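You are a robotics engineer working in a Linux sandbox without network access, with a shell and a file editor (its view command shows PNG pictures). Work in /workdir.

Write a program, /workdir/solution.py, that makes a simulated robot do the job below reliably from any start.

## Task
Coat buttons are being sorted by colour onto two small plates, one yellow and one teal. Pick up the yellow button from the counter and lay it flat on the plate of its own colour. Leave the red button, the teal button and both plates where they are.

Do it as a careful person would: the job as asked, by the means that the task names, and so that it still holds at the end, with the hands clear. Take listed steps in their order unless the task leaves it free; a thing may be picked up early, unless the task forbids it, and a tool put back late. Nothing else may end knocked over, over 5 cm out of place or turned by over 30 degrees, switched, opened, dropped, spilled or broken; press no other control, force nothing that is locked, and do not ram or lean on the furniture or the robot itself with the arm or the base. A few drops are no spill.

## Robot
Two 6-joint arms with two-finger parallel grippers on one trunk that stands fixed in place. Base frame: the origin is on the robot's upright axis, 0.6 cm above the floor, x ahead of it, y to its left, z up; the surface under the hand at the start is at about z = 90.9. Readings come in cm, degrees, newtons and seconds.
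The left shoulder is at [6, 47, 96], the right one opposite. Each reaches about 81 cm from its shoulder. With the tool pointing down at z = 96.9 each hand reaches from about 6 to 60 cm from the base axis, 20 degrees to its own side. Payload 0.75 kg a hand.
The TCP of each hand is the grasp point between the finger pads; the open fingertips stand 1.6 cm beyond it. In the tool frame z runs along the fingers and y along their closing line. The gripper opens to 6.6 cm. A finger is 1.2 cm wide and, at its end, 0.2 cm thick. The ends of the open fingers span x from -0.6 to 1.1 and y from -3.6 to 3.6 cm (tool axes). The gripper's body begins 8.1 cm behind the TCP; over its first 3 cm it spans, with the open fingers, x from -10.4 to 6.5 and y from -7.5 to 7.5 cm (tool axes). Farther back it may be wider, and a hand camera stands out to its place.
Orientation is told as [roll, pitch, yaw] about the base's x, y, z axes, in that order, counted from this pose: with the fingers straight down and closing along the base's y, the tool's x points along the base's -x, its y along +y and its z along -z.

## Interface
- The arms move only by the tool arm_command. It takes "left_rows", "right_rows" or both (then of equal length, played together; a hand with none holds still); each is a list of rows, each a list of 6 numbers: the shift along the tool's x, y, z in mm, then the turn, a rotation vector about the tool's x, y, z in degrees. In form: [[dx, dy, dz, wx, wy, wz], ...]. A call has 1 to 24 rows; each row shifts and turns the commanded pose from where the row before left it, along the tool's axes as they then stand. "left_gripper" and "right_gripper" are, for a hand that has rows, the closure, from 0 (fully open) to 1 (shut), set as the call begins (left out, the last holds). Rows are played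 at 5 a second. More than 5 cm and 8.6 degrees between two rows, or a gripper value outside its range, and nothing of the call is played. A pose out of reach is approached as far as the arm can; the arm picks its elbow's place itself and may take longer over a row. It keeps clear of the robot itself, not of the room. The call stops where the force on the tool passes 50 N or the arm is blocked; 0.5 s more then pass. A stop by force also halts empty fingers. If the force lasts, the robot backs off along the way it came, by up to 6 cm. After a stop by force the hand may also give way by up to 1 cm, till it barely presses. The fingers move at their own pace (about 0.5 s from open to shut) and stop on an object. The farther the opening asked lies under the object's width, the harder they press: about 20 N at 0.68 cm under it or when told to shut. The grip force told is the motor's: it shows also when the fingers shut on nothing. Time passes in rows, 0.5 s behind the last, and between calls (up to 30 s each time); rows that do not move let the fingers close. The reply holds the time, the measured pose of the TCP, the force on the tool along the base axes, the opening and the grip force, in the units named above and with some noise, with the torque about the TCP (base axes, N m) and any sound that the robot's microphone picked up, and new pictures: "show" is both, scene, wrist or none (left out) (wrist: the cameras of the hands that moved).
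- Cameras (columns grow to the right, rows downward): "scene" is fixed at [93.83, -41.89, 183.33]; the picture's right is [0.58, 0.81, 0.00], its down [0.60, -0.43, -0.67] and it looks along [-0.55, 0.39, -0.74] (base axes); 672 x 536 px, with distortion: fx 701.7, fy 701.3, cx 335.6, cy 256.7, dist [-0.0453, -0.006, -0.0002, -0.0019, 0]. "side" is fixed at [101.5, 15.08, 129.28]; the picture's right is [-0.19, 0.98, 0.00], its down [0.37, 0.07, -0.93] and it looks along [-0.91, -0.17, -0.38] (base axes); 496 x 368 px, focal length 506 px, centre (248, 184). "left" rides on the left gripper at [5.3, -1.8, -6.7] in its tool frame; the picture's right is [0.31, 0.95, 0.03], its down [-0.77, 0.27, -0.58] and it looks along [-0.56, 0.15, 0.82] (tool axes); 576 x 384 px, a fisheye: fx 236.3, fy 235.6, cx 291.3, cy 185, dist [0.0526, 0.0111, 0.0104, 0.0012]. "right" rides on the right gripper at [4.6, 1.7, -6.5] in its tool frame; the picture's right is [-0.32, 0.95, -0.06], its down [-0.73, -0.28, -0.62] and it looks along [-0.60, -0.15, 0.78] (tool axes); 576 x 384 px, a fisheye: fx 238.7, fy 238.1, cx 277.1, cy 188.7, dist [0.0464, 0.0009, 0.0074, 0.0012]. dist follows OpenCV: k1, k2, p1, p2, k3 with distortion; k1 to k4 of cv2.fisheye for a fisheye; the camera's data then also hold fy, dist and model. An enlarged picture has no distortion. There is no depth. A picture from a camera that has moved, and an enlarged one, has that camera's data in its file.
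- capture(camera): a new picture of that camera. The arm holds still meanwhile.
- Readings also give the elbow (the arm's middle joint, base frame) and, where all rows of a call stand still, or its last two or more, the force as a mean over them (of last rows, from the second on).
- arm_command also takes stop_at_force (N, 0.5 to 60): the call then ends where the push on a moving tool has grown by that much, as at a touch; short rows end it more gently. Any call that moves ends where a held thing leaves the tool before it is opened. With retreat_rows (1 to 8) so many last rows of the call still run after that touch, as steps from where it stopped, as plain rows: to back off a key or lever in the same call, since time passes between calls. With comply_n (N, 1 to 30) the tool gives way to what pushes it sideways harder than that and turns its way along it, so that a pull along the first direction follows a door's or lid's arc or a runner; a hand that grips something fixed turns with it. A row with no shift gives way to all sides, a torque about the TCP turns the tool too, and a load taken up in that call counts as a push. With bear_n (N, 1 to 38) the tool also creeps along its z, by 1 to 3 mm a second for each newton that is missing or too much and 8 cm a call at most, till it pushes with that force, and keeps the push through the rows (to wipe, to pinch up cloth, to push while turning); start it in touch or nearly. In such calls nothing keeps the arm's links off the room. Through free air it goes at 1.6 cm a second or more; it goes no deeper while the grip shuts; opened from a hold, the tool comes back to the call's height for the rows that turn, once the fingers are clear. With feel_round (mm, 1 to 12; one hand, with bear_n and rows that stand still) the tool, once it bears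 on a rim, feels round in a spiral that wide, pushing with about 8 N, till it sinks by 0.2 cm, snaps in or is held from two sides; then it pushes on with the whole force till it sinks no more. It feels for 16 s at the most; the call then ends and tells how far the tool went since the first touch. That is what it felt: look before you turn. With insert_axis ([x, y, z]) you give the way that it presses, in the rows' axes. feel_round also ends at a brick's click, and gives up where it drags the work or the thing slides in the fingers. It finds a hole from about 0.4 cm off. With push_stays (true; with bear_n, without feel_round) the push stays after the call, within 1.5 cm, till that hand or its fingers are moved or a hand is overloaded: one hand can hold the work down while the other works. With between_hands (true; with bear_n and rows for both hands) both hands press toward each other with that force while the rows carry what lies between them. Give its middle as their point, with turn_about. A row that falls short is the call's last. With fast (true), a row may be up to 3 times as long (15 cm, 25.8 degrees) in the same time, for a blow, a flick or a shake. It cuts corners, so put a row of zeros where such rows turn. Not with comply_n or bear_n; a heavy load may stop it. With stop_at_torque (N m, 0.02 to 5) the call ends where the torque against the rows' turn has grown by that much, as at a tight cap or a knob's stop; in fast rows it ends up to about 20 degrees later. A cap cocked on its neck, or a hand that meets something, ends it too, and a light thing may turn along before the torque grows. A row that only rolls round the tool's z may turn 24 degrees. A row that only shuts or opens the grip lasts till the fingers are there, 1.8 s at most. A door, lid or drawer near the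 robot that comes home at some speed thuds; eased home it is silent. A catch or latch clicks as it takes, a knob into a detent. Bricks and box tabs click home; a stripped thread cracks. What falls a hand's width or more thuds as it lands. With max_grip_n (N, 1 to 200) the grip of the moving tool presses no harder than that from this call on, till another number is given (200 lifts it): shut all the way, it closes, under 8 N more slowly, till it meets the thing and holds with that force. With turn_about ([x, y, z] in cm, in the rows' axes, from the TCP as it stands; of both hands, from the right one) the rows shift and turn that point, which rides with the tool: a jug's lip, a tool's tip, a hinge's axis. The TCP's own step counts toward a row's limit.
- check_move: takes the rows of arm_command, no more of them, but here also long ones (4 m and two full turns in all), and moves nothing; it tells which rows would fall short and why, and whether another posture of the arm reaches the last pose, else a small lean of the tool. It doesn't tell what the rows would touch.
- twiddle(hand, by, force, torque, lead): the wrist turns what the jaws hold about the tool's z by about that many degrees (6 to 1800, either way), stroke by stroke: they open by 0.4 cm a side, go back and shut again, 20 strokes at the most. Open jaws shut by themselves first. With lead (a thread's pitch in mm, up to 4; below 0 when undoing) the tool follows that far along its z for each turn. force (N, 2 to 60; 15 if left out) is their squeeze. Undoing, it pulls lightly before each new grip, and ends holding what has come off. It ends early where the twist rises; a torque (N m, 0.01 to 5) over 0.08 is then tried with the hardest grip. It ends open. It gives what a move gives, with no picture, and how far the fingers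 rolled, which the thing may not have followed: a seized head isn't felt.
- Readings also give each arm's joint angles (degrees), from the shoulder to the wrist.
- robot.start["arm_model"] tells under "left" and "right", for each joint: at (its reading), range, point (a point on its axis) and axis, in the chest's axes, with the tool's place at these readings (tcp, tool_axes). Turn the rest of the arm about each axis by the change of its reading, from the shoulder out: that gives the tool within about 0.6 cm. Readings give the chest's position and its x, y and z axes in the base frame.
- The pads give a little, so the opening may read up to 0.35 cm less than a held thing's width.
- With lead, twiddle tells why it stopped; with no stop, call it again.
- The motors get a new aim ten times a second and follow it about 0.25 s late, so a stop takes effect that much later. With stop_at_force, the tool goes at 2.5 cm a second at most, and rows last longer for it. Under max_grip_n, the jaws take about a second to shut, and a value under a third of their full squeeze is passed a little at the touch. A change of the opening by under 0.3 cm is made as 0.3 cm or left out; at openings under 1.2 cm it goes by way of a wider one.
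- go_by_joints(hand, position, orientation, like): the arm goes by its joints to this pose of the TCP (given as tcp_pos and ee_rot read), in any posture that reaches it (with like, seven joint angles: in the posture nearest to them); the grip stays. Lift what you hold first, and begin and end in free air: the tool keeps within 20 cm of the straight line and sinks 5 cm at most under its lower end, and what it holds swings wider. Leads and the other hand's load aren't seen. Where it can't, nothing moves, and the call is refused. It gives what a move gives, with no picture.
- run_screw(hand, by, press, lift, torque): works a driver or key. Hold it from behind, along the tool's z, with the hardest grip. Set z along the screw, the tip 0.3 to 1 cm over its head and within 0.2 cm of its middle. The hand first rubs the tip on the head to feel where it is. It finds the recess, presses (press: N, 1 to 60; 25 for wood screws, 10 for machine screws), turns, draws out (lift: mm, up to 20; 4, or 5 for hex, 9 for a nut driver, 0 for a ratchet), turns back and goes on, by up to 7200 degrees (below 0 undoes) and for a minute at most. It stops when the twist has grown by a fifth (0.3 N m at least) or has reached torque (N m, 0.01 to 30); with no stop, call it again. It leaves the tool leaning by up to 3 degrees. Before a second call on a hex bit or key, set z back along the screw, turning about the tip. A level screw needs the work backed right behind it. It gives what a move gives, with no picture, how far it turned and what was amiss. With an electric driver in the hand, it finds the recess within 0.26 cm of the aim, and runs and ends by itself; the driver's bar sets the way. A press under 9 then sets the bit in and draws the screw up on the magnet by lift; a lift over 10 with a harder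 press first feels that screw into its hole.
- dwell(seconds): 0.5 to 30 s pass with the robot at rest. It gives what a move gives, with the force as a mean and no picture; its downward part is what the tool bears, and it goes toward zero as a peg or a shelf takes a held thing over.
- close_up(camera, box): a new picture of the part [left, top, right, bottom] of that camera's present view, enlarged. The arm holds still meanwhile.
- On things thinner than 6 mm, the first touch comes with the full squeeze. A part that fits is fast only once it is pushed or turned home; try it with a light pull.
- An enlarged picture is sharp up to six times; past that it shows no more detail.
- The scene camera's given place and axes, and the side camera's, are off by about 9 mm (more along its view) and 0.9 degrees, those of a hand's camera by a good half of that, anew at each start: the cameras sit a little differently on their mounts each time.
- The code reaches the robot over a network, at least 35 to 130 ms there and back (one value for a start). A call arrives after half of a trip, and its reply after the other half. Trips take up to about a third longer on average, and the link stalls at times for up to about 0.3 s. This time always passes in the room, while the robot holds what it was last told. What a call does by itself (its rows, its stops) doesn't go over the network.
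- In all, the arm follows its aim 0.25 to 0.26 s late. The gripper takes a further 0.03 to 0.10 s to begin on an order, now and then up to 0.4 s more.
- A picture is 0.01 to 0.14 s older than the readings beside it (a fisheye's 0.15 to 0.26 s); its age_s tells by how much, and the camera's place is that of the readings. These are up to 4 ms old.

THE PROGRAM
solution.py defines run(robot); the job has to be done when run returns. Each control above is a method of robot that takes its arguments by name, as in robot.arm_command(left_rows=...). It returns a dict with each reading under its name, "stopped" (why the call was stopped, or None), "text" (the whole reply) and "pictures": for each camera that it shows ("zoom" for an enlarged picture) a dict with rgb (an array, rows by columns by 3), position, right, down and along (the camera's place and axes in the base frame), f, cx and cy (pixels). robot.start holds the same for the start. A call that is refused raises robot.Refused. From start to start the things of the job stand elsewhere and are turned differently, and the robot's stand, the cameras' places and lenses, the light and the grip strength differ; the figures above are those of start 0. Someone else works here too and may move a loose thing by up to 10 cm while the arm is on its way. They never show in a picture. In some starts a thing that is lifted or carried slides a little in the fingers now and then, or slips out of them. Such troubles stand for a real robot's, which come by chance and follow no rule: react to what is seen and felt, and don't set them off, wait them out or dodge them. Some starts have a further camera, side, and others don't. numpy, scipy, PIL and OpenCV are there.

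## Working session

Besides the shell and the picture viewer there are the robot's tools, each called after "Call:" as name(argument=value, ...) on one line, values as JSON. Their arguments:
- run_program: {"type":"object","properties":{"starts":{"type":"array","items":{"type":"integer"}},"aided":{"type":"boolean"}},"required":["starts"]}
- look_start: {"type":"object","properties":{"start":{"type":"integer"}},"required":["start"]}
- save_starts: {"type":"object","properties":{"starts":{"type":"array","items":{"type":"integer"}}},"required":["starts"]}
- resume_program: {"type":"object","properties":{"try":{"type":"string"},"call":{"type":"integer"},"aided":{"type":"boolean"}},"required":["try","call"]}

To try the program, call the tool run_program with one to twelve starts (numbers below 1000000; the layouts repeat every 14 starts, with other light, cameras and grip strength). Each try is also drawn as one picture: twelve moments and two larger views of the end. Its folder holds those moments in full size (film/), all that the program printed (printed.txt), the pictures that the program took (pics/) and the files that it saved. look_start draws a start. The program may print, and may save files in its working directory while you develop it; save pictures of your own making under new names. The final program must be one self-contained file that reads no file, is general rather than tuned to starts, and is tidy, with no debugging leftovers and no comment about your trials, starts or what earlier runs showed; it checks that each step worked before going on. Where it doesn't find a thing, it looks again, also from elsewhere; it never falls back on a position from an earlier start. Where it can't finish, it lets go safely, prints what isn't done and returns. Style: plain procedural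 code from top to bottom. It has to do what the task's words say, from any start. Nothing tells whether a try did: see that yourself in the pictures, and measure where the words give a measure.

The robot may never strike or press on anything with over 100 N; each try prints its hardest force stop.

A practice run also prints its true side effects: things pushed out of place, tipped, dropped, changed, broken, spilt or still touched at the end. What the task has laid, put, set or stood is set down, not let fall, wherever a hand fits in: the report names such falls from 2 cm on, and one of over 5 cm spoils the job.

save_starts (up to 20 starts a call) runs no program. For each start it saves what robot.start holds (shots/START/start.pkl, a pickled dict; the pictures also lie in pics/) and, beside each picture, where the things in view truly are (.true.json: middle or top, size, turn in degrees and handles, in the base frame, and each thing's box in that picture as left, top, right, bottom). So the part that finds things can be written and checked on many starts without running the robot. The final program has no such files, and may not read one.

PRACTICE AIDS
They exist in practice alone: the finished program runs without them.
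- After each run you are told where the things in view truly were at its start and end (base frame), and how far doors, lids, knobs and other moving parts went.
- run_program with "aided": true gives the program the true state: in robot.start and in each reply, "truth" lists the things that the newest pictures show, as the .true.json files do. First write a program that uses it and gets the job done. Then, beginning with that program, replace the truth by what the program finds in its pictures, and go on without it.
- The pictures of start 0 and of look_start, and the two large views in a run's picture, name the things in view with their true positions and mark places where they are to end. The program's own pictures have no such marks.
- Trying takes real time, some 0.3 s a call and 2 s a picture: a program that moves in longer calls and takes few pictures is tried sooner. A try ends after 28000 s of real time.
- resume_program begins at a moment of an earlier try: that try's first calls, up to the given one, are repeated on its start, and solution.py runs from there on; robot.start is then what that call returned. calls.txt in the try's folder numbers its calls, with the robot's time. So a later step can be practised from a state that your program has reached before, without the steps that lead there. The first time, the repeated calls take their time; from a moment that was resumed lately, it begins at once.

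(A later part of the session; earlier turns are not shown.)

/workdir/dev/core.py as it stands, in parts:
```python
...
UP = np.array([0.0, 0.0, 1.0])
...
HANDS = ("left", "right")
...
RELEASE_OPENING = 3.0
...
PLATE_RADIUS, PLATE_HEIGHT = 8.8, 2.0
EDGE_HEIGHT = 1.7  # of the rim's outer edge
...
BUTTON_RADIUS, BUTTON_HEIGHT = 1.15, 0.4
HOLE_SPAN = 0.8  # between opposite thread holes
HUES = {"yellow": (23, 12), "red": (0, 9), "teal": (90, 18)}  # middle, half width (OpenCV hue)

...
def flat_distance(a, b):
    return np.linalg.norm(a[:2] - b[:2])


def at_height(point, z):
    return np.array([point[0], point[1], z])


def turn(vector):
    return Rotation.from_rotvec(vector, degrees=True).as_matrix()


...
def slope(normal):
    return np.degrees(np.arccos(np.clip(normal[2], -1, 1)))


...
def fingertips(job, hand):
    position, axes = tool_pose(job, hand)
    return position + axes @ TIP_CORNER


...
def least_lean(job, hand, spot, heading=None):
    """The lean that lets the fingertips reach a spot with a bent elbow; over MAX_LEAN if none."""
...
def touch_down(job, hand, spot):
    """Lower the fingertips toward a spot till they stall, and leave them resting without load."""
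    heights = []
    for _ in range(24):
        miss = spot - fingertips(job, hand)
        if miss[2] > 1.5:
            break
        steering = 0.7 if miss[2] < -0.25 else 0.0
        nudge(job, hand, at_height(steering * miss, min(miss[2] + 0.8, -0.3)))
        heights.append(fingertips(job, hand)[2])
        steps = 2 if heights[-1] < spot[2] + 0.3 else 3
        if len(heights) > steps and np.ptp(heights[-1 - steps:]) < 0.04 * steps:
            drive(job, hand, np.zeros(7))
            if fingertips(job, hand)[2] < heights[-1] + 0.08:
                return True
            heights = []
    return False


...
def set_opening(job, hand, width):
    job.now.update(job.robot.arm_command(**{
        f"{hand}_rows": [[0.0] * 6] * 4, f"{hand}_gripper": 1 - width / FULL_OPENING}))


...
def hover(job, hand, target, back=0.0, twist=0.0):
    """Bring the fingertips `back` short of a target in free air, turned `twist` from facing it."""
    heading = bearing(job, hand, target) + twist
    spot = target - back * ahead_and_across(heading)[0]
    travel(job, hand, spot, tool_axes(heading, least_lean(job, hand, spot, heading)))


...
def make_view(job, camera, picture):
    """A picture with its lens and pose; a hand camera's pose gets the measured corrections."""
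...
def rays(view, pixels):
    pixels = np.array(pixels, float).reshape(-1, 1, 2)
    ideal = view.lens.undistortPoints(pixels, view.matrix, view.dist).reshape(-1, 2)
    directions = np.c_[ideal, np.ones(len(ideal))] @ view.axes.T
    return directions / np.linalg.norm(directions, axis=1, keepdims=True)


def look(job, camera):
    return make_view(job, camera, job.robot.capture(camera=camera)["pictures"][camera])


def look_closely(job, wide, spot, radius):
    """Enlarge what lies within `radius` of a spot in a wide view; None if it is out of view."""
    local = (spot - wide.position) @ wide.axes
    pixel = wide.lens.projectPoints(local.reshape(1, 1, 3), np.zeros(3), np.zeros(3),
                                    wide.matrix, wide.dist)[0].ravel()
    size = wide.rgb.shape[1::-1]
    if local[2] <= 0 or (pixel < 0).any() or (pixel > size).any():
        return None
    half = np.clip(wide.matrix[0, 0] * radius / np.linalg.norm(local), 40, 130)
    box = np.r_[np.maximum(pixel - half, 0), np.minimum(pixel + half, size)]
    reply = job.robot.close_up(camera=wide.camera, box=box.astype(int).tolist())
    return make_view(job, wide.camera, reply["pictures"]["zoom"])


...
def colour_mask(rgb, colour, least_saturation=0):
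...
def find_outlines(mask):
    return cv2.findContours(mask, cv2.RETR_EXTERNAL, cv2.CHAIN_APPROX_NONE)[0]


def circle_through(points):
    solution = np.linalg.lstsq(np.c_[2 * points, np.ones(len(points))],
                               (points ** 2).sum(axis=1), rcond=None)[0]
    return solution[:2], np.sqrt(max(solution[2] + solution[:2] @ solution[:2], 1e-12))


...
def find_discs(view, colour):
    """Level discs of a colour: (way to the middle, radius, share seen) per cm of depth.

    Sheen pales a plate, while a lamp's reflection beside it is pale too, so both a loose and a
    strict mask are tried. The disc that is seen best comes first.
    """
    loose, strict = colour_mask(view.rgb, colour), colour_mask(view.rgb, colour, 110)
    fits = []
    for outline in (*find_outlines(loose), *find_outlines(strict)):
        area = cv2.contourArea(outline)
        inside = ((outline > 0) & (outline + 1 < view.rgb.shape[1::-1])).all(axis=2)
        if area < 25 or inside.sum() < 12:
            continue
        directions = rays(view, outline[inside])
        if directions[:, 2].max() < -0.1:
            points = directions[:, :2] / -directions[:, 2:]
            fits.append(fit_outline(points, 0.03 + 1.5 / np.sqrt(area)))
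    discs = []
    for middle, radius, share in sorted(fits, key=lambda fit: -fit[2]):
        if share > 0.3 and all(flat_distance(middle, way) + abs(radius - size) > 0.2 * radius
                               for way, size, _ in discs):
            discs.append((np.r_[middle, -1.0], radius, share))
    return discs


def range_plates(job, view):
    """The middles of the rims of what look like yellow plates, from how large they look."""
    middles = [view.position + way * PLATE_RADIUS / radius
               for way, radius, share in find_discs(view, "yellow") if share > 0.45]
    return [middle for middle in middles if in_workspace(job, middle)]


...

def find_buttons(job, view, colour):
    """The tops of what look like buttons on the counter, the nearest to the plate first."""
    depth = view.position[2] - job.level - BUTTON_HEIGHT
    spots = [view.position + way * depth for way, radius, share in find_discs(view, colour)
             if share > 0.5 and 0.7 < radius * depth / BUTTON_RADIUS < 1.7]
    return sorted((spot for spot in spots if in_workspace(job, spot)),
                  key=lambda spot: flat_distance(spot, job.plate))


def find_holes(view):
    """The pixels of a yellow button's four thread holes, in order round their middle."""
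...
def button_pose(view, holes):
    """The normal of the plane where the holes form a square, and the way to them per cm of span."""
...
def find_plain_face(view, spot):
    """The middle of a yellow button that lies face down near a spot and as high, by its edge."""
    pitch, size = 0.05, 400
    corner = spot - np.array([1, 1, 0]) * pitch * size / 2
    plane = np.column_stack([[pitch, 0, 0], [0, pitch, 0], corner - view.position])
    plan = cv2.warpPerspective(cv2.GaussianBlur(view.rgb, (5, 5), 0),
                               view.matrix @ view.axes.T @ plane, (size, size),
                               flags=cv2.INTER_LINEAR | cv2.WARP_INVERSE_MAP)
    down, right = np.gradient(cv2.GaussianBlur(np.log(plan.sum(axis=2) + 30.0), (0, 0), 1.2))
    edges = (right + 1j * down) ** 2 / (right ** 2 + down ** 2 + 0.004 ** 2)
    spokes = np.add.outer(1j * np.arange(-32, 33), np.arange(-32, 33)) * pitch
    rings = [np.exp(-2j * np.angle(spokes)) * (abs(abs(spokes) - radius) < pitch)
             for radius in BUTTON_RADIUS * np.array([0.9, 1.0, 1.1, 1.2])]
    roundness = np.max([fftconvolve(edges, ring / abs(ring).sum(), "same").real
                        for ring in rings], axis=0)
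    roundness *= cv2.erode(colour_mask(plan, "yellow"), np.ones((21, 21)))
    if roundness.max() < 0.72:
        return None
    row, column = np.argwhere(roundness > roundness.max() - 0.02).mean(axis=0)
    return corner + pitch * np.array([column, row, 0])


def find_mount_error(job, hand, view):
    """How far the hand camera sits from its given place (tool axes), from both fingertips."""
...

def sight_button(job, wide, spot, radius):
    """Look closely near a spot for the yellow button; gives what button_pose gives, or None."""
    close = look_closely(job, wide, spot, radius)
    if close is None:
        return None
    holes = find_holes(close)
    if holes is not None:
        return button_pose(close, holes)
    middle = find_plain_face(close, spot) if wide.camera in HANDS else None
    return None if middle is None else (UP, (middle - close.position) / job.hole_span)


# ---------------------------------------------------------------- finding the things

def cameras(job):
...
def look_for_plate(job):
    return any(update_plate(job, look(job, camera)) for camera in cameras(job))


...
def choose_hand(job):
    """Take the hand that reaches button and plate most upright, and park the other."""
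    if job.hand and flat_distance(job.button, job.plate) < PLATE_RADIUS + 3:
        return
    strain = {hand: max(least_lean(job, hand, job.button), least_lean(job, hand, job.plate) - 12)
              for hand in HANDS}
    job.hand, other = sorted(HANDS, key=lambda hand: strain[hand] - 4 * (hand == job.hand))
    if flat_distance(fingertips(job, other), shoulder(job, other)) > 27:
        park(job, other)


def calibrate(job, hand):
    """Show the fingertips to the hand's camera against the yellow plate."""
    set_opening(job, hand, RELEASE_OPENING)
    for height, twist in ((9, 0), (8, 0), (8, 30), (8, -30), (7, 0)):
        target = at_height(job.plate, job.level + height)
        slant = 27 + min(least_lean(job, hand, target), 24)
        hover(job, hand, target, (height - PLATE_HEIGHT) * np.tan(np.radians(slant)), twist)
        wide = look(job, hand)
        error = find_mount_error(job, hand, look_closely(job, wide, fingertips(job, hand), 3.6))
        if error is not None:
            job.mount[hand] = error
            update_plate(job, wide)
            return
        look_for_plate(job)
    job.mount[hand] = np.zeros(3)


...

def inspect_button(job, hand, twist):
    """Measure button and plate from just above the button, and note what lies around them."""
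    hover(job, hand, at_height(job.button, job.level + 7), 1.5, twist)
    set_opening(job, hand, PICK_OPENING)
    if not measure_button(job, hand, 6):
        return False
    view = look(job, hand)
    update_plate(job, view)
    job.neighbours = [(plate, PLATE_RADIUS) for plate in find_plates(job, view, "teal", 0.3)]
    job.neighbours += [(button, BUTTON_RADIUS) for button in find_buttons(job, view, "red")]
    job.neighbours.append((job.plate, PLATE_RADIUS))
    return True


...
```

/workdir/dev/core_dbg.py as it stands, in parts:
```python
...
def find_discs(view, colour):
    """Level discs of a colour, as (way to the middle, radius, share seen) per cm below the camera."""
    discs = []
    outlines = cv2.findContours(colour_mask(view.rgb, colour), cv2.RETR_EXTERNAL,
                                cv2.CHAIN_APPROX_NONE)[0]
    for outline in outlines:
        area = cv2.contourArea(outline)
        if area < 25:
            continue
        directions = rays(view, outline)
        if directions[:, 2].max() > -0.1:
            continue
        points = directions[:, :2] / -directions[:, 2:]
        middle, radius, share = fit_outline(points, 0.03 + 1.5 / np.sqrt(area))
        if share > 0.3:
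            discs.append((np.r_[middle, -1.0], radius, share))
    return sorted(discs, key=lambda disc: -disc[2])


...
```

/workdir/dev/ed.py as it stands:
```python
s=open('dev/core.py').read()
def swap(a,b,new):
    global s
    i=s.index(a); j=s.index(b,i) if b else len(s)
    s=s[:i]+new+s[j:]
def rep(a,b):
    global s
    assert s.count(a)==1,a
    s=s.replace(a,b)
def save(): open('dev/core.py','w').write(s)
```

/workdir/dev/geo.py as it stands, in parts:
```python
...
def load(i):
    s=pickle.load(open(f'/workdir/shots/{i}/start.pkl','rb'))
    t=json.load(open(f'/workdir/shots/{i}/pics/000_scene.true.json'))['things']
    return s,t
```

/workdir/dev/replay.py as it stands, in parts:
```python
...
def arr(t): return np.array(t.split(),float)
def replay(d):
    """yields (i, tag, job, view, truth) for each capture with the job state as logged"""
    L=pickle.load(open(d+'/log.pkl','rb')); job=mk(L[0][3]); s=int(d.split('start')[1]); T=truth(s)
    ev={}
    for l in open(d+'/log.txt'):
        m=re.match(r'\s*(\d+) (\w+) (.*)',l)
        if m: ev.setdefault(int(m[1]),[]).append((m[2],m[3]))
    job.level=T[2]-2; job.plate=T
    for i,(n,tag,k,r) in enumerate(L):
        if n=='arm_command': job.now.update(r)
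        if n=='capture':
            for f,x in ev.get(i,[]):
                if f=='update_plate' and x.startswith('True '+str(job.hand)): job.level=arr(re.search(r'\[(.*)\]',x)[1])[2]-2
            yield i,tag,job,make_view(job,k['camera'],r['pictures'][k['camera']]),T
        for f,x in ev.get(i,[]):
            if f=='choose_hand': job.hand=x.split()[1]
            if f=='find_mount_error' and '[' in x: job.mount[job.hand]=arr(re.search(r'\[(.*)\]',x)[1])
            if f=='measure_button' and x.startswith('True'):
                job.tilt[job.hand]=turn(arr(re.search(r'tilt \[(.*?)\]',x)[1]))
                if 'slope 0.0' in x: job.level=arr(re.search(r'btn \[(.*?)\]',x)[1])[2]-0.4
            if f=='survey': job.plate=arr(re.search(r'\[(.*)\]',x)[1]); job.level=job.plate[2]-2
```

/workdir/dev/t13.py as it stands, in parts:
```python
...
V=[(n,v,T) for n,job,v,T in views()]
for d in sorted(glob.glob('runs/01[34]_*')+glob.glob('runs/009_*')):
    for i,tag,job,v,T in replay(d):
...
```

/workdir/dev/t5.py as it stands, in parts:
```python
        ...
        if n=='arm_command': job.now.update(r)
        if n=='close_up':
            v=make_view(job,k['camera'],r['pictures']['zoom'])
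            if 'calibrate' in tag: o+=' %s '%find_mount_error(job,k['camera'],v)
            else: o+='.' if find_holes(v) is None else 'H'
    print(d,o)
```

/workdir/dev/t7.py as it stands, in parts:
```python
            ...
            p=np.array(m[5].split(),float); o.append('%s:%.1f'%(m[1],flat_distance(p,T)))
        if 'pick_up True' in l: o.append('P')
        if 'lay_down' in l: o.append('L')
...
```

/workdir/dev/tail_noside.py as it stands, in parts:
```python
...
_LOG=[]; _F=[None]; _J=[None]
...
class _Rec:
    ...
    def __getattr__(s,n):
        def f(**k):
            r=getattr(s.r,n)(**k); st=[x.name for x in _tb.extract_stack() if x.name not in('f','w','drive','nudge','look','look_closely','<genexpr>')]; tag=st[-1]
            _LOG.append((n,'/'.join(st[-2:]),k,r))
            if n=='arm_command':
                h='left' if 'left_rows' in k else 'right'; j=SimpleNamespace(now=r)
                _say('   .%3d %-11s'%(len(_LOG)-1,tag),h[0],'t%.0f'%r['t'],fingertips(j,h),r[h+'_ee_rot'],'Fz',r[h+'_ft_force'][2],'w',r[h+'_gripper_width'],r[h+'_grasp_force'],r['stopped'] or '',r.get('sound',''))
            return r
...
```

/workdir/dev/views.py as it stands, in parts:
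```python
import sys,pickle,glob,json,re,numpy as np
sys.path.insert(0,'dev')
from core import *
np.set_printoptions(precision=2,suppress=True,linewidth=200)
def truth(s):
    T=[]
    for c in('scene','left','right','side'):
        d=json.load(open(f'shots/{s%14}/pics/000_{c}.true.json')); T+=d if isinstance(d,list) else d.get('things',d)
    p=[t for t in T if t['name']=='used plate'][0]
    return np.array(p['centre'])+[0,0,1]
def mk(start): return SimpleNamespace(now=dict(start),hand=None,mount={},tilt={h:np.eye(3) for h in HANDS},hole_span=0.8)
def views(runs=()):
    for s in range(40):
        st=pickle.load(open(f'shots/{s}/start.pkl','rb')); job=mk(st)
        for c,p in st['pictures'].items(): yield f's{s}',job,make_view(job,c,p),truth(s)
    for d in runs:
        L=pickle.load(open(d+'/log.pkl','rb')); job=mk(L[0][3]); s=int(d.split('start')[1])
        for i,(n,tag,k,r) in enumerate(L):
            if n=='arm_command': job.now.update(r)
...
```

Call:
run_program(starts=[72,77,47,80,81,82,83])

```text
start 72: the program ran to its end; ended at 86 s after 82 calls; force stops 0; side effects: none; picture: runs/015_start72/film.png
truly, at the start (base frame, cm): coat button middle [38.8, 0.9, 91.1], turned -142.0 degrees; used plate middle [52.4, 11.3, 91.9], turned 116.0 degrees; coat button middle [42.7, -3.3, 91.1], turned 95.0 degrees; dishwasher program dial middle [29.5, 17.8, 79.7], turned to 0.0 degrees (shut 0.0, open 240.0); dishwasher start button middle [33.0, -10.0, 79.1], slid to -0.0 (shut 0.0, open 0.2); small plate middle [53.4, 32.9, 91.9], turned 95.0 degrees; coat button middle [53.4, 32.9, 91.6], turned 95.0 degrees; slow cooker dial middle [32.0, 50.8, 96.9], turned to 0.0 degrees (shut 0.0, open 150.0); slow cooker lid middle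 [45.5, 57.3, 111.5], turned -65.0 degrees; slow cooker middle [45.5, 57.2, 100.2], turned -65.0 degrees
truly, at the end (base frame, cm): coat button middle [52.8, 11.3, 91.6], turned -125.0 degrees; used plate middle [52.7, 11.3, 91.9], turned 115.0 degrees; small plate middle [53.4, 32.9, 91.9], turned 95.0 degrees; coat button middle [42.7, -3.3, 91.1], turned 95.0 degrees; dishwasher start button middle [33.0, -10.0, 79.1], slid to -0.0 (shut 0.0, open 0.2); slow cooker middle [45.5, 57.2, 100.2], turned -65.0 degrees
truly, parts that move: dishwasher program dial turns from 0 (shut) to 240 (open) degrees: 0 at the start, 0 to 0 on the way, 0 at the end; dishwasher start button slides from 0 (shut) to 2 (open) mm: -0 at the start, -0 to -0 on the way, -0 at the end; slow cooker dial turns from 0 (shut) to 150 (open) degrees: 0 at the start, 0 to 0 on the way, 0 at the end
The yellow button lies flat on the yellow plate.

start 77: the program ran to its end; ended at 62 s after 65 calls; force stops 0; side effects: none; picture: runs/015_start77/film.png
truly, at the start (base frame, cm): coat button middle [34.5, 12.6, 92.7], turned 38.0 degrees; used plate middle [50.2, 12.4, 93.5], turned 5.0 degrees; small plate middle [50.4, 39.5, 93.5], turned 96.0 degrees; coat button middle [50.4, 39.5, 93.2], turned 96.0 degrees; slow cooker dial middle [28.7, 57.1, 98.4], turned to 0.0 degrees (shut 0.0, open 150.0); dishwasher program dial middle [26.7, 24.0, 81.2], turned to 0.0 degrees (shut 0.0, open 240.0); coat button middle [40.3, 3.2, 92.7], turned 96.0 degrees; slow cooker lid middle [42.2, 63.7, 113.1], turned -64.0 degrees; slow cooker middle [42.1, 63.7, 101.8], turned -64.0 degrees
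truly, at the end (base frame, cm): coat button middle [50.3, 12.2, 93.2], turned 53.0 degrees; used plate middle [50.1, 12.5, 93.5], turned 5.0 degrees; coat button middle [40.3, 3.2, 92.7], turned 96.0 degrees; small plate middle [50.4, 39.5, 93.5], turned 96.0 degrees; coat button middle [50.4, 39.5, 93.2], turned 96.0 degrees; dishwasher program dial middle [26.7, 24.0, 81.2], turned to 0.0 degrees (shut 0.0, open 240.0); dishwasher start button middle [30.7, -3.7, 80.6], slid to -0.0 (shut 0.0, open 0.2)
truly, parts that move: slow cooker dial turns from 0 (shut) to 150 (open) degrees: 0 at the start, 0 to 0 on the way, 0 at the end; dishwasher program dial turns from 0 (shut) to 240 (open) degrees: 0 at the start, 0 to 0 on the way, 0 at the end; dishwasher start button slides from 0 (shut) to 2 (open) mm: -0 at the start, -0 to -0 on the way, -0 at the end
The yellow button lies flat on the yellow plate.

start 47: the program ran to its end; ended at 72 s after 64 calls; force stops 0; side effects: none; picture: runs/015_start47/film.png
truly, at the start (base frame, cm): coat button middle [33.4, -1.0, 90.8], turned -104.0 degrees; used plate middle [45.0, 11.4, 91.6], turned -94.0 degrees; coat button middle [38.4, -3.9, 90.8], turned 87.0 degrees; dishwasher program dial middle [28.3, 18.8, 79.3], turned to 0.0 degrees (shut 0.0, open 240.0); small plate middle [54.1, 30.3, 91.6], turned 87.0 degrees; coat button middle [54.1, 30.3, 91.3], turned 87.0 degrees; slow cooker dial middle [35.5, 51.1, 96.6], turned to 0.0 degrees (shut 0.0, open 150.0)
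truly, at the end (base frame, cm): coat button middle [45.0, 11.1, 91.3], turned -86.0 degrees; used plate middle [44.9, 11.3, 91.6], turned -94.0 degrees; small plate middle [54.1, 30.3, 91.6], turned 87.0 degrees; coat button middle [54.1, 30.3, 91.3], turned 87.0 degrees; coat button middle [38.4, -3.9, 90.8], turned 87.0 degrees; slow cooker dial middle [35.5, 51.1, 96.6], turned to 0.0 degrees (shut 0.0, open 150.0); slow cooker lid middle [49.8, 55.6, 111.2], turned -73.0 degrees; slow cooker middle [49.7, 55.6, 99.9], turned -73.0 degrees; faucet spout middle [66.5, -49.2, 111.2], turned to 0.0 degrees (shut -20.0, open 95.0); dishcloth middle [67.4, -43.2, 99.7], its own corners [[67.6, -49.0, 94.2], [67.9, -38.3, 94.6], [67.3, -38.0, 94.8], [67.5, -48.5, 94.9]], 15% lying open
truly, parts that move: dishwasher program dial turns from 0 (shut) to 240 (open) degrees: 0 at the start, 0 to 0 on the way, 0 at the end; slow cooker dial turns from 0 (shut) to 150 (open) degrees: 0 at the start, 0 to 0 on the way, 0 at the end; faucet spout turns from -20 (shut) to 95 (open) degrees: 0 at the start, 0 to 0 on the way, 0 at the end
The yellow button lies flat on the yellow plate.

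start 80: the program ran to its end; ended at 73 s after 71 calls; force stops 0; side effects: none; picture: runs/015_start80/film.png
truly, at the start (base frame, cm): coat button middle [36.8, 15.8, 91.4], turned -130.0 degrees; used plate middle [50.0, 10.1, 92.2], turned -176.0 degrees; coat button middle [43.4, -1.0, 91.4], turned 90.0 degrees; slow cooker dial middle [38.2, 53.9, 97.1], turned to 0.0 degrees (shut 0.0, open 150.0); dishwasher program dial middle [32.4, 21.2, 79.9], turned to 0.0 degrees (shut 0.0, open 240.0); small plate middle [57.7, 33.9, 92.2], turned 90.0 degrees; coat button middle [57.7, 33.9, 91.9], turned 90.0 degrees; slow cooker lid middle [52.3, 58.9, 111.8], turned -70.0 degrees; slow cooker middle [52.3, 58.9, 100.5], turned -70.0 degrees
truly, at the end (base frame, cm): coat button middle [50.2, 9.9, 91.9], turned -100.0 degrees; used plate middle [50.2, 10.0, 92.2], turned -176.0 degrees; coat button middle [43.4, -1.0, 91.4], turned 90.0 degrees; small plate middle [57.7, 33.9, 92.2], turned 90.0 degrees; coat button middle [57.7, 33.9, 91.9], turned 90.0 degrees; slow cooker dial middle [38.2, 53.9, 97.1], turned to 0.0 degrees (shut 0.0, open 150.0); slow cooker lid middle [52.3, 58.9, 111.8], turned -70.0 degrees; slow cooker middle [52.3, 58.9, 100.5], turned -70.0 degrees
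truly, parts that move: slow cooker dial turns from 0 (shut) to 150 (open) degrees: 0 at the start, 0 to 0 on the way, 0 at the end; dishwasher program dial turns from 0 (shut) to 240 (open) degrees: 0 at the start, 0 to 0 on the way, 0 at the end
The yellow button lies flat on the yellow plate.

start 81: the program ran to its end; ended at 60 s after 58 calls; force stops 0; side effects: none; picture: runs/015_start81/film.png
truly, at the start (base frame, cm): coat button middle [36.8, 8.6, 90.8], turned 152.0 degrees; used plate middle [50.9, 6.9, 91.6], turned 93.0 degrees; coat button middle [42.2, -8.2, 90.8], turned 97.0 degrees; small plate middle [51.9, 28.2, 91.6], turned 97.0 degrees; coat button middle [51.9, 28.2, 91.3], turned 97.0 degrees; slow cooker dial middle [30.1, 45.5, 96.6], turned to 0.0 degrees (shut 0.0, open 150.0); dishwasher program dial middle [28.4, 12.4, 79.3], turned to 0.0 degrees (shut 0.0, open 240.0); slow cooker lid middle [43.5, 52.3, 111.2], turned -63.0 degrees; slow cooker middle [43.4, 52.3, 99.9], turned -63.0 degrees
truly, at the end (base frame, cm): coat button middle [50.7, 7.0, 91.3], turned 164.0 degrees; used plate middle [50.9, 6.9, 91.6], turned 93.0 degrees; small plate middle [51.9, 28.2, 91.6], turned 97.0 degrees; coat button middle [51.9, 28.2, 91.3], turned 97.0 degrees; coat button middle [42.2, -8.2, 90.8], turned 97.0 degrees; slow cooker dial middle [30.1, 45.5, 96.6], turned to 0.0 degrees (shut 0.0, open 150.0); slow cooker lid middle [43.5, 52.3, 111.2], turned -63.0 degrees; slow cooker middle [43.4, 52.3, 99.9], turned -63.0 degrees
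truly, parts that move: slow cooker dial turns from 0 (shut) to 150 (open) degrees: 0 at the start, 0 to 0 on the way, 0 at the end; dishwasher program dial turns from 0 (shut) to 240 (open) degrees: 0 at the start, 0 to 0 on the way, 0 at the end
The yellow button lies flat on the yellow plate.

start 82: the program ran to its end; ended at 82 s after 77 calls; force stops 0; side effects: none; picture: runs/015_start82/film.png
truly, at the start (base frame, cm): coat button middle [38.1, 1.6, 91.1], turned -37.0 degrees; used plate middle [54.0, 6.7, 91.9], turned -82.0 degrees; coat button middle [43.0, -6.2, 91.1], turned 87.0 degrees; dishwasher program dial middle [32.8, 16.5, 79.7], turned to 0.0 degrees (shut 0.0, open 240.0); small plate middle [58.6, 28.1, 91.9], turned 87.0 degrees; coat button middle [58.6, 28.1, 91.6], turned 87.0 degrees; slow cooker dial middle [40.0, 48.9, 96.9], turned to 0.0 degrees (shut 0.0, open 150.0)
truly, at the end (base frame, cm): coat button middle [54.0, 6.8, 91.6], turned -18.0 degrees; used plate middle [54.0, 6.7, 91.9], turned -82.0 degrees; small plate middle [58.6, 28.1, 91.9], turned 87.0 degrees; coat button middle [58.6, 28.1, 91.6], turned 87.0 degrees; coat button middle [43.0, -6.2, 91.1], turned 87.0 degrees; slow cooker dial middle [40.0, 48.9, 96.9], turned to 0.0 degrees (shut 0.0, open 150.0); slow cooker lid middle [54.3, 53.3, 111.5], turned -73.0 degrees; slow cooker middle [54.2, 53.3, 100.2], turned -73.0 degrees
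truly, parts that move: dishwasher program dial turns from 0 (shut) to 240 (open) degrees: 0 at the start, 0 to 0 on the way, 0 at the end; slow cooker dial turns from 0 (shut) to 150 (open) degrees: 0 at the start, 0 to 0 on the way, 0 at the end
The yellow button lies flat on the yellow plate.

start 83: the program ran to its end; ended at 73 s after 65 calls; force stops 0; side effects: none; picture: runs/015_start83/film.png
truly, at the start (base frame, cm): coat button middle [32.5, 24.1, 92.0], turned 36.0 degrees; used plate middle [48.3, 10.5, 92.8], turned 84.0 degrees; coat button middle [40.4, -2.1, 92.0], turned 90.0 degrees; dishwasher start button middle [30.0, -7.9, 79.9], slid to -0.0 (shut 0.0, open 0.2); slow cooker dial middle [35.0, 52.7, 97.8], turned to 0.0 degrees (shut 0.0, open 150.0); small plate middle [54.5, 32.8, 92.8], turned 90.0 degrees; coat button middle [54.5, 32.8, 92.5], turned 90.0 degrees; slow cooker lid middle [49.1, 57.8, 112.4], turned -70.0 degrees; dishwasher program dial middle [29.2, 20.1, 80.5], turned to 0.0 degrees (shut 0.0, open 240.0); slow cooker middle [49.0, 57.8, 101.1], turned -70.0 degrees
truly, at the end (base frame, cm): coat button middle [48.8, 10.2, 92.5], turned 36.0 degrees; used plate middle [48.4, 10.6, 92.8], turned 84.0 degrees; coat button middle [40.4, -2.1, 92.0], turned 90.0 degrees; small plate middle [54.5, 32.8, 92.8], turned 90.0 degrees; coat button middle [54.5, 32.8, 92.5], turned 90.0 degrees; dishwasher program dial middle [29.2, 20.1, 80.5], turned to 0.0 degrees (shut 0.0, open 240.0); slow cooker dial middle [35.0, 52.7, 97.8], turned to 0.0 degrees (shut 0.0, open 150.0); dishwasher start button middle [30.0, -7.9, 79.9], slid to -0.0 (shut 0.0, open 0.2); slow cooker lid middle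 [49.1, 57.8, 112.4], turned -70.0 degrees; slow cooker middle [49.0, 57.8, 101.1], turned -70.0 degrees
truly, parts that move: dishwasher start button slides from 0 (shut) to 2 (open) mm: -0 at the start, -0 to -0 on the way, -0 at the end; slow cooker dial turns from 0 (shut) to 150 (open) degrees: 0 at the start, 0 to 0 on the way, 0 at the end; dishwasher program dial turns from 0 (shut) to 240 (open) degrees: 0 at the start, 0 to 0 on the way, 0 at the end
The yellow button lies flat on the yellow plate.
```

```bash
cd /workdir && cat > dev/t14.py <<'E'
from replay import *
def plate_pose(view, middle):
    pixels=np.concatenate(find_outlines(colour_mask(view.rgb,"yellow")))
    directions=rays(view,pixels[((pixels>0)&(pixels+1<view.rgb.shape[1::-1])).all(axis=2)])
    def off_rim(pose,ways):
        normal,way=turn(np.r_[pose[3:],0])@UP,pose[:3]-view.position
        return np.linalg.norm(ways*(way@normal/(ways@normal))[:,None]-way,axis=1)-PLATE_RADIUS
    pose=np.r_[middle,0,0]
    for band in(0.7,0.3,0.12):
        near=directions[abs(off_rim(pose,directions))<band]
        pose=least_squares(off_rim,pose,args=(near,),loss="cauchy",f_scale=band/3).x
    return turn(np.r_[pose[3:],0])@UP,pose[:3],len(near),np.std(off_rim(pose,near))
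E=[]
for d in sorted(glob.glob('runs/01[345]_*')+glob.glob('runs/009_*')):
    t=open(d+'/log.txt').read(); m=re.findall(r'measure_button True btn \[(.*?)\] miss \[.*?\] tilt \[(.*?)\]',t.split('pick_up True')[0])
    if not m: continue
    tilt=arr(m[-1][1]); lev=arr(m[-1][0])[2]-0.4
    for i,tag,job,v,T in replay(d):
        if tag.endswith('calibrate') and job.hand=='left':
            P=[p for p in range_plates(job,v) if flat_distance(p,T)<6]
            if not P: print(d,i,'none'); continue
            n,mid,k,sd=plate_pose(v,P[0]); e=np.degrees(np.cross(n,UP))-tilt
            print(d[-11:],i,'tilt',tilt[:2],'err',e[:2],'mid-T',mid-T,'above level %.2f'%(mid[2]-lev),k,'%.3f'%sd); E.append([*e[:2],mid[2]-lev])
print(np.mean(E,0),np.std(E,0))
E
python3 dev/t14.py
```

```text
009_start42 9 tilt [ 1.48 -2.14] err [1.08 0.47] mid-T [-0.36 -0.49 -0.35] above level 1.61 445 0.037
009_start42 12 tilt [ 1.48 -2.14] err [1.09 0.42] mid-T [-0.28 -0.33 -0.37] above level 1.59 490 0.033
009_start44 9 tilt [0.52 3.02] err [-0.48  0.72] mid-T [-1.01 -0.4   0.24] above level 2.26 498 0.030
009_start45 9 tilt [ 1.65 -1.36] err [0.1  0.64] mid-T [-1.56  0.01  0.14] above level 2.04 445 0.033
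009_start46 9 tilt [1.19 0.46] err [0.59 0.86] mid-T [-0.35 -0.35 -0.43] above level 1.48 412 0.036
009_start50 12 tilt [ 3.04 -2.56] err [1.17 1.12] mid-T [-0.6  -0.31 -0.08] above level 1.74 481 0.032
009_start52 7 tilt [ 1.49 -0.09] err [1.34 0.67] mid-T [-0.28  0.41 -0.28] above level 1.78 384 0.038
009_start53 9 tilt [-1.14  0.45] err [0.27 0.62] mid-T [-0.59  0.86 -0.11] above level 1.93 535 0.032
009_start53 12 tilt [-1.14  0.45] err [-0.14  0.42] mid-T [-0.65  0.87 -0.29] above level 1.75 549 0.033
009_start54 9 tilt [ 2.34 -0.43] err [0.95 1.13] mid-T [-0.12 -0.67  0.02] above level 1.80 430 0.036
009_start55 7 tilt [ 0.69 -2.66] err [0.75 0.69] mid-T [-0.14  1.41  0.03] above level 2.05 409 0.031
009_start55 10 tilt [ 0.69 -2.66] err [0.35 0.59] mid-T [ 0.03  1.52 -0.06] above level 1.96 472 0.030
013_start56 12 tilt [ 1.14 -1.95] err [0.5  0.85] mid-T [-0.9   0.65  0.03] above level 1.98 415 0.036
013_start57 12 tilt [2.14 1.59] err [0.21 0.88] mid-T [-0.27 -0.16 -0.23] above level 1.72 372 0.043
013_start58 12 tilt [-0.71  1.73] err [0.49 0.49] mid-T [ 0.33 -0.34 -1.2 ] above level 0.87 410 0.034
013_start59 13 tilt [ 2.06 -0.84] err [-0.21 -0.09] mid-T [-0.18 -1.   -1.09] above level 0.87 417 0.036
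013_start60 12 tilt [1.31 0.55] err [0.51 0.98] mid-T [-0.05 -0.33 -0.89] above level 1.00 468 0.037
013_start61 12 tilt [-2.98  2.63] err [-0.06 -0.65] mid-T [-0.19  1.23 -0.53] above level 1.54 515 0.035
013_start62 12 tilt [ 0.87 -0.61] err [0.54 0.29] mid-T [-0.33  0.21  0.71] above level 2.71 413 0.039
013_start63 12 tilt [ 2.72 -5.21] err [1.41 0.71] mid-T [-1.04  0.09 -0.13] above level 1.63 523 0.032
013_start64 12 tilt [ 2.99 -3.18] err [0.94 0.88] mid-T [-0.51 -0.28  0.35] above level 2.16 524 0.032
013_start65 12 tilt [-0.77  4.04] err [ 0.54 -0.76] mid-T [ 0.01  0.52 -0.01] above level 1.76 327 0.033
013_start66 13 tilt [1.54 0.06] err [0.87 0.7 ] mid-T [-0.12 -0.28 -0.61] above level 1.45 476 0.032
013_start67 12 tilt [-1.53  0.69] err [0.32 0.25] mid-T [-0.61  0.74 -0.38] above level 1.69 439 0.038
014_start68 11 tilt [ 2.62 -0.13] err [0.47 1.13] mid-T [-0.27  0.56  1.03] above level 2.76 380 0.034
014_start69 13 tilt [ 0.08 -2.16] err [1.14 0.42] mid-T [ 0.14  0.57 -1.06] above level 0.93 453 0.031
014_start70 11 tilt [ 1.81 -1.77] err [0.82 0.22] mid-T [-0.7  -0.03 -0.15] above level 1.78 444 0.037
014_start71 16 tilt [1.9  0.95] err [-0.31  0.67] mid-T [-0.64 -0.41  0.3 ] above level 2.26 378 0.039
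014_start73 11 tilt [ 1.3  -0.89] err [0.24 0.53] mid-T [-0.65 -0.47 -1.13] above level 0.79 408 0.039
014_start74 11 tilt [1.25 0.82] err [0.55 0.87] mid-T [ 0.17 -0.6  -0.23] above level 1.65 530 0.032
014_start75 11 tilt [-2.78  2.6 ] err [-0.3  -0.19] mid-T [ 0.56  0.5  -1.42] above level 0.66 501 0.030
014_start76 17 tilt [ 0.72 -1.75] err [0.84 1.13] mid-T [ 0.33  0.46 -0.17] above level 1.82 359 0.040
014_start78 16 tilt [ 3.27 -2.64] err [1.13 0.76] mid-T [-0.83 -0.74 -0.38] above level 1.37 441 0.034
014_start79 11 tilt [-1.    3.98] err [ 0.13 -0.37] mid-T [ 0.96 -0.55 -0.33] above level 1.50 344 0.036
015_start47 15 tilt [-2.68  3.47] err [ 0.   -0.97] mid-T [ 0.68  1.03 -0.42] above level 1.66 504 0.033
015_start72 14 tilt [0.39 2.64] err [-0.33  0.67] mid-T [-0.23  0.29  0.58] above level 2.62 407 0.036
015_start77 13 tilt [ 2.4  -6.04] err [1.55 0.87] mid-T [-0.09 -0.67 -1.44] above level 0.29 518 0.035
015_start80 16 tilt [2.31 0.39] err [0.7  0.15] mid-T [ 0.66  0.09 -0.13] above level 1.87 487 0.035
015_start81 15 tilt [-1.56  1.2 ] err [0.41 0.21] mid-T [-0.17  0.8   0.1 ] above level 2.10 456 0.034
015_start82 11 tilt [2.91 0.42] err [0.77 0.9 ] mid-T [0.41 0.02 0.92] above level 2.63 395 0.037
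015_start83 16 tilt [ 0.78 -2.6 ] err [0.85 0.55] mid-T [-0.22  0.72 -0.58] above level 1.38 502 0.034
[0.53 0.5  1.69] [0.51 0.5  0.54]
```

```bash
cd /workdir && cat > dev/t15.py <<'E'
from replay import *
import inspect, core
src=inspect.getsource(core.find_plain_face).replace("    if roundness.max() < 0.72:\n        return None\n","").replace("return corner + pitch * np.array([column, row, 0])","return roundness.max(),corner + pitch * np.array([column, row, 0])")
exec(src)
def paint(v):
    h=find_holes(v)
    if h is None: return None
    m=np.zeros(v.rgb.shape[:2],np.uint8); c=h.mean(0)
    cv2.fillConvexPoly(m,np.int32(c+(h-c)*1.75),1); v.rgb=cv2.inpaint(v.rgb,m,3,cv2.INPAINT_TELEA); return c
R={}
for d in sorted(glob.glob('runs/01[345]_*')+glob.glob('runs/009_*')):
    L=pickle.load(open(d+'/log.pkl','rb')); job=mk(L[0][3]); T=truth(int(d.split('start')[1]))
    for i,(n,tag,k,r) in enumerate(L):
        if n=='close_up' and k['camera'] in('scene','side'):
            v=make_view(job,k['camera'],r['pictures']['zoom']); c=paint(v)
            w=rays(v,[np.array(v.rgb.shape[1::-1])/2])[0]; spot=v.position+w*(T[2]-1.6-v.position[2])/w[2]
            s,m=find_plain_face(v,spot); R.setdefault((k['camera'],c is not None),[]).append(round(float(s),2))
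for k,v in R.items(): print(k,sorted(v))
E
python3 dev/t15.py
```

```text
('scene', True) [0.55, 0.91, 0.98, 0.98, 0.98, 0.98, 0.98, 0.98, 0.98, 0.98, 0.98, 0.98, 0.98, 0.98, 0.98, 0.98, 0.98, 0.99, 0.99, 0.99, 0.99, 0.99, 0.99, 0.99, 0.99, 0.99, 0.99, 0.99, 0.99, 0.99, 0.99, 0.99, 0.99, 0.99, 0.99, 0.99, 0.99, 0.99, 0.99]
('scene', False) [0.0, 0.0, 0.0, 0.49, 0.49, 0.49, 0.5, 0.54, 0.54, 0.54, 0.55, 0.55, 0.57, 0.71]
('side', False) [0.21, 0.23, 0.25, 0.26, 0.28]
('side', True) [0.94]
```

```bash
cd /workdir && cp dev/core.py dev/core_v5.py && cat > /tmp/e.py <<'E'
import sys; sys.path.insert(0,'dev')
from ed import *
rep('''def circle_through''','''def outline_rays(view, outline):
    """The rays through an outline, except where it runs along the picture's border."""
    inside = ((outline > 0) & (outline + 1 < view.rgb.shape[1::-1])).all(axis=2)
    return rays(view, outline)[inside.ravel()]


def circle_through''')
rep('''        inside = ((outline > 0) & (outline + 1 < view.rgb.shape[1::-1])).all(axis=2)
        if area < 25 or inside.sum() < 12:
            continue
        directions = rays(view, outline[inside])
''','''        if area < 25:
            continue
        directions = outline_rays(view, outline)
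''')
rep('''def find_buttons(''','''def plate_pose(view, middle):
    """The normal and middle of the circle that the yellow plate's rim forms, from a rough middle."""
    directions = outline_rays(view, np.concatenate(find_outlines(colour_mask(view.rgb, "yellow"))))

    def off_rim(pose, ways):
        normal, way = turn(np.r_[pose[:2], 0]) @ UP, pose[2:] - view.position
        points = ways * (way @ normal / (ways @ normal))[:, None]
        return np.linalg.norm(points - way, axis=1) - PLATE_RADIUS

    pose = np.r_[0, 0, middle]
    for band in (0.7, 0.3, 0.12):
        near = directions[abs(off_rim(pose, directions)) < band]
        pose = least_squares(off_rim, pose, args=(near,), loss="cauchy", f_scale=band / 3).x
    return turn(np.r_[pose[:2], 0]) @ UP, pose[2:]


def find_buttons(''')
rep("    if roundness.max() < 0.72:","    if roundness.max() < (0.72 if view.camera in HANDS else 0.85):")
swap('def sight_button','# ---------------------------------------------------------------- finding','''def sight_button(job, wide, spot, radius):
    """Look closely near a spot for the yellow button: its normal, the way to it, if it's face up."""
    close = look_closely(job, wide, spot, radius)
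    if close is None:
        return None
    holes = find_holes(close)
    if holes is not None:
        normal, way = button_pose(close, holes)
        return normal, way * job.hole_span, True
    middle = find_plain_face(close, spot)
    return None if middle is None else (UP, middle - close.position, False)


''')
swap('def calibrate','def inspect_button','''def correct_tilt(job, hand, normal, point):
    """Note the hand's true tilt from the normal that a level thing seems to have; mend a point."""
    levelling, tips = turn(np.degrees(np.cross(normal, UP))), fingertips(job, hand)
    job.tilt[hand] = levelling @ job.tilt[hand]
    return tips + levelling @ (point - tips)


def calibrate(job, hand):
    """Over the yellow plate, measure how the hand's camera sits and how the hand is tilted."""
    set_opening(job, hand, RELEASE_OPENING)
    job.mount[hand] = np.zeros(3)
    for height, twist in ((9, 0), (8, 0), (8, 30), (8, -30), (7, 0)):
        target = at_height(job.plate, job.level + height)
        slant = 27 + min(least_lean(job, hand, target), 24)
        hover(job, hand, target, (height - PLATE_HEIGHT) * np.tan(np.radians(slant)), twist)
        close = look_closely(job, look(job, hand), fingertips(job, hand), 3.6)
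        error = find_mount_error(job, hand, close)
        if error is not None:
            job.mount[hand] = error
            break
        look_for_plate(job)
    view = look(job, hand)
    for rough in range_plates(job, view)[:1]:
        normal, middle = plate_pose(view, rough)
        if slope(normal) < 10 and np.linalg.norm(middle - job.plate) < 6:
            job.plate = correct_tilt(job, hand, normal, middle)
            job.level = job.plate[2] - EDGE_HEIGHT


def measure_button(job, hand, radius, touching=False):
    """Set the button's place and normal from the hand's camera; False if it isn't there.

    A button that lies free on the counter is level, so it also shows how the hand is truly
    tilted, and, with the fingertips touching beside it, how far off and how large it truly is.
    """
    wide = look(job, hand)
    sighting = sight_button(job, wide, job.button, radius)
    if not sighting:
        return False
    normal, way, face_up = sighting
    spot = wide.position + way
    free = (flat_distance(spot, job.plate) > PLATE_RADIUS + 3 or
            any(flat_distance(spot, disc) < 2 for disc in find_buttons(job, wide, "yellow")))
    if free and slope(normal) < 14:
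        scale = (normal @ (fingertips(job, hand) - wide.position) + BUTTON_HEIGHT) / (normal @ way)
        if touching and not face_up:
            spot = wide.position + way * scale
        elif touching and abs(scale * job.hole_span / HOLE_SPAN - 1) < 0.12:
            spot, job.hole_span = wide.position + way * scale, job.hole_span * scale
        spot, normal = correct_tilt(job, hand, normal, spot), UP
        job.level = spot[2] - BUTTON_HEIGHT
    job.button, job.button_normal = spot, normal
    return True


''')
rep("        if miss[2] > 1.5:","        if miss[2] > 2:")
rep("strain[hand] - 4 * (hand == job.hand)","strain[hand] - 10 * (hand == job.hand)")
save()
E
python3 /tmp/e.py; python3 dev/lint.py dev/core.py
cat > dev/t16.py <<'E'
from replay import *
def things(s):
    T=[]
    for c in('scene','left','right','side'):
        d=json.load(open(f'shots/{s%14}/pics/000_{c}.true.json')); T+=d if isinstance(d,list) else d.get('things',d)
    return T
B={}
for s in range(14):
    z=truth(s)[2]-1.8; P=[]
    for t in things(s):
        if t['name']=='coat button' and abs(t['centre'][2]-z)<.2 and not any(flat_distance(np.array(t['centre']),p)<1 for p in P): P.append(np.array(t['centre']))
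    B[s]=sorted(P,key=lambda p:p[1])
S=[(s,pickle.load(open(f'shots/{s}/start.pkl','rb'))) for s in range(40)]+[(int(d.split('start')[1]),pickle.load(open(d+'/log.pkl','rb'))[0][3]) for d in glob.glob('runs/009*')+glob.glob('runs/01[345]*')]
H={'red':[],'yellow':[]}
for s,st in S:
    job=mk(st)
    for c,p in st['pictures'].items():
        v=make_view(job,c,p); hsv=cv2.cvtColor(cv2.GaussianBlur(v.rgb,(3,3),0),cv2.COLOR_RGB2HSV)
        m=(((hsv[...,0]<40)|(hsv[...,0]>165))&(hsv[...,1]>70)&(hsv[...,2]>90)).astype(np.uint8)
        n,lab,stt,mid=cv2.connectedComponentsWithStats(m)
        if n<2: continue
        w=rays(v,mid[1:]); 
        for name,b in zip(H,B[s%14]):
            q=v.position+w*((b[2]-v.position[2])/w[:,2])[:,None]; dd=np.linalg.norm(q-b,axis=1)+100*(stt[1:,4]<40)+100*(stt[1:,4]>900); k=dd.argmin()
            if dd[k]<2.6:
                h=(hsv[...,0][lab==k+1].astype(int)+90)%180-90; H[name].append((np.median(h),np.median(hsv[...,1][lab==k+1]),s,c))
for k,x in H.items(): x.sort(); print(k,len(x),x[:3],x[-5:],min(a[1] for a in x))
E
python3 dev/t16.py
```

```text
dups []
unused ['run']
undefined give_up reason
undefined run reason
long [386, 500] 848
red 224 [(np.float64(-1.0), np.float64(161.0), 62, 'left'), (np.float64(0.0), np.float64(144.0), 61, 'right'), (np.float64(0.0), np.float64(144.0), 61, 'side')] [(np.float64(8.0), np.float64(185.0), 32, 'right'), (np.float64(8.0), np.float64(188.0), 72, 'scene'), (np.float64(8.0), np.float64(188.0), 72, 'scene'), (np.float64(9.0), np.float64(93.0), 50, 'scene'), (np.float64(9.0), np.float64(192.0), 3, 'scene')] 83.0
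yellow 248 [(np.float64(14.0), np.float64(87.0), 70, 'side'), (np.float64(15.0), np.float64(142.0), 35, 'side'), (np.float64(16.0), np.float64(124.0), 37, 'side')] [(np.float64(24.0), np.float64(203.0), 26, 'scene'), (np.float64(25.0), np.float64(184.5), 58, 'side'), (np.float64(25.0), np.float64(194.0), 66, 'scene'), (np.float64(25.0), np.float64(200.0), 66, 'left'), (np.float64(27.0), np.float64(171.5), 3, 'scene')] 78.0
```

```bash
cd /workdir && cat >> dev/t16.py <<'E'
for c in('scene','side','left','right'):
    for k in H: print(c,k,np.percentile([a[0] for a in H[k] if a[3]==c] or [0],[0,3,10,50,90,100]))
R={}
for s,st in S:
    job=mk(st); T=truth(s)
    for c,p in st['pictures'].items():
        v=make_view(job,c,p); hsv=cv2.cvtColor(cv2.GaussianBlur(v.rgb,(3,3),0),cv2.COLOR_RGB2HSV)
        for o in find_outlines(colour_mask(v.rgb,'yellow')):
            if cv2.contourArea(o)<1000: continue
            w=rays(v,[o[:,0].mean(0)])[0]; q=v.position+w*(T[2]-v.position[2])/w[2]
            if flat_distance(q,T)<5:
                m=cv2.drawContours(np.zeros(hsv.shape[:2],np.uint8),[o],0,1,-1); rim=(cv2.erode(m,np.ones((5,5)))-cv2.erode(m,np.ones((11,11))))>0
                R.setdefault(c,[]).append(np.percentile(hsv[...,0][rim],[10,50,90]))
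for c,x in R.items(): print(c,len(x),'rim p10',np.percentile(np.array(x)[:,0],[0,3,10,50]),'p90',np.percentile(np.array(x)[:,2],[50,97,100]))
Z=[]
for d in glob.glob('runs/009*')+glob.glob('runs/01[2345]*'):
    for e in pickle.load(open(d+'/log.pkl','rb')):
        if e[0]=='close_up':
            v=SimpleNamespace(rgb=np.ascontiguousarray(e[3]['pictures']['zoom']['rgb'],np.uint8)); h=find_holes(v)
            if h is not None:
                x,y=h.mean(0).astype(int); Z.append(np.median(cv2.cvtColor(v.rgb,cv2.COLOR_RGB2HSV)[y-2:y+3,x-2:x+3].reshape(-1,3),0))
print(len(Z),np.percentile(Z,[0,1,10,50,90,100],axis=0).T)
E
python3 dev/t16.py | tail -n +3
```

```text
scene red [0. 2. 3. 5. 7. 9.]
scene yellow [17.  17.  18.6 21.  24.  27. ]
side red [0. 2. 2. 4. 7. 8.]
side yellow [14.   15.62 17.   20.   23.   25.  ]
left red [-1.   0.   0.7  4.   6.3  8. ]
left yellow [16.  17.1 18.  21.  23.  25. ]
right red [0. 1. 1. 4. 6. 8.]
right yellow [16.  17.  18.  20.  22.6 24. ]
scene 81 rim p10 [16.   17.36 18.   20.  ] p90 [21.  26.6 27. ]
right 29 rim p10 [12.   14.52 16.   19.  ] p90 [21. 24. 24.]
side 77 rim p10 [11.  13.  15.6 19. ] p90 [21. 27. 29.]
left 44 rim p10 [14.  15.  15.3 18.5] p90 [21. 25. 26.]
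373 [[ 17.   17.   20.   22.   28.   33. ]
 [ 40.   63.6 131.2 184.  216.  229. ]
 [ 91.  125.  162.2 213.  255.  255. ]]
```

```bash
cd /workdir && cat > /tmp/e.py <<'E'
import sys; sys.path.insert(0,'dev')
from ed import *
rep('''HUES = {"yellow": (23, 12), "red": (0, 9), "teal": (90, 18)}''','''HUES = {"yellow": (25, 12), "red": (2, 10), "teal": (90, 18)}''')
rep('''"""The normal and middle of the circle that the yellow plate's rim forms, from a rough middle."""''','''"""The normal and middle of the circle of the yellow plate's rim, from a rough middle."""''')
rep('''"""Look closely near a spot for the yellow button: its normal, the way to it, if it's face up."""''','''"""Look closely near a spot for the yellow button: (normal, way to it, face up), or None."""''')
save()
E
python3 /tmp/e.py; python3 dev/lint.py dev/core.py; python3 dev/t5.py 2>&1 | tail -14 ; python3 - <<'E'
t=open('/workdir/dev/tail_noside.py').read()
t=t.replace("            _LOG.append((n,'/'","""            if n=='close_up':
                z=r['pictures']['zoom']; v=SimpleNamespace(rgb=np.ascontiguousarray(z['rgb'],np.uint8)); hh=find_holes(v)
                if hh is not None:
                    m=np.zeros(v.rgb.shape[:2],np.uint8); c=hh.mean(0)
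                    cv2.fillConvexPoly(m,np.int32(c+(hh-c)*1.75),1); z['rgb']=cv2.inpaint(v.rgb,m,3,cv2.INPAINT_TELEA)
            _LOG.append((n,'/'""")
open('/workdir/dev/tail_plain.py','w').write(t)
E
cat dev/core.py dev/tail_plain.py > solution.py && python3 -c "import solution"
```

```text
dups []
unused ['run']
undefined give_up reason
undefined run reason
long [] 848
runs/009_start42 H None  [ 0.56  0.06 -0.12] HHHH
runs/009_start44 H [-0.78  0.88  0.49] H.HHHHHHH
runs/009_start45 H [-0.58  0.25  0.46] HHHH
runs/009_start46 H [-0.31 -0.04 -0.29] HHHH
runs/009_start47 ..........................
runs/009_start50 ....H [ 0.09 -0.06  0.02] HHHH
runs/009_start52 H [-0.5  -0.18  0.05] HHHH
runs/009_start53 H None  [-0.74  0.07  0.44] HHHH
runs/009_start54 H [ 0.    0.04 -0.09] HHHH
runs/009_start55 H None  [-0.25 -0.77  0.49] H.HHHHHHHHH
runs/005_start6 H None  [0.16 0.39 0.06] HHHHH
runs/005_start7 H.H [-0.2   0.83  0.34] HHHH.HHHHH
runs/005_start9 H [ 0.5  -0.23 -0.83] HHHHHHHHHHH
runs/010_start47 .HH...
```

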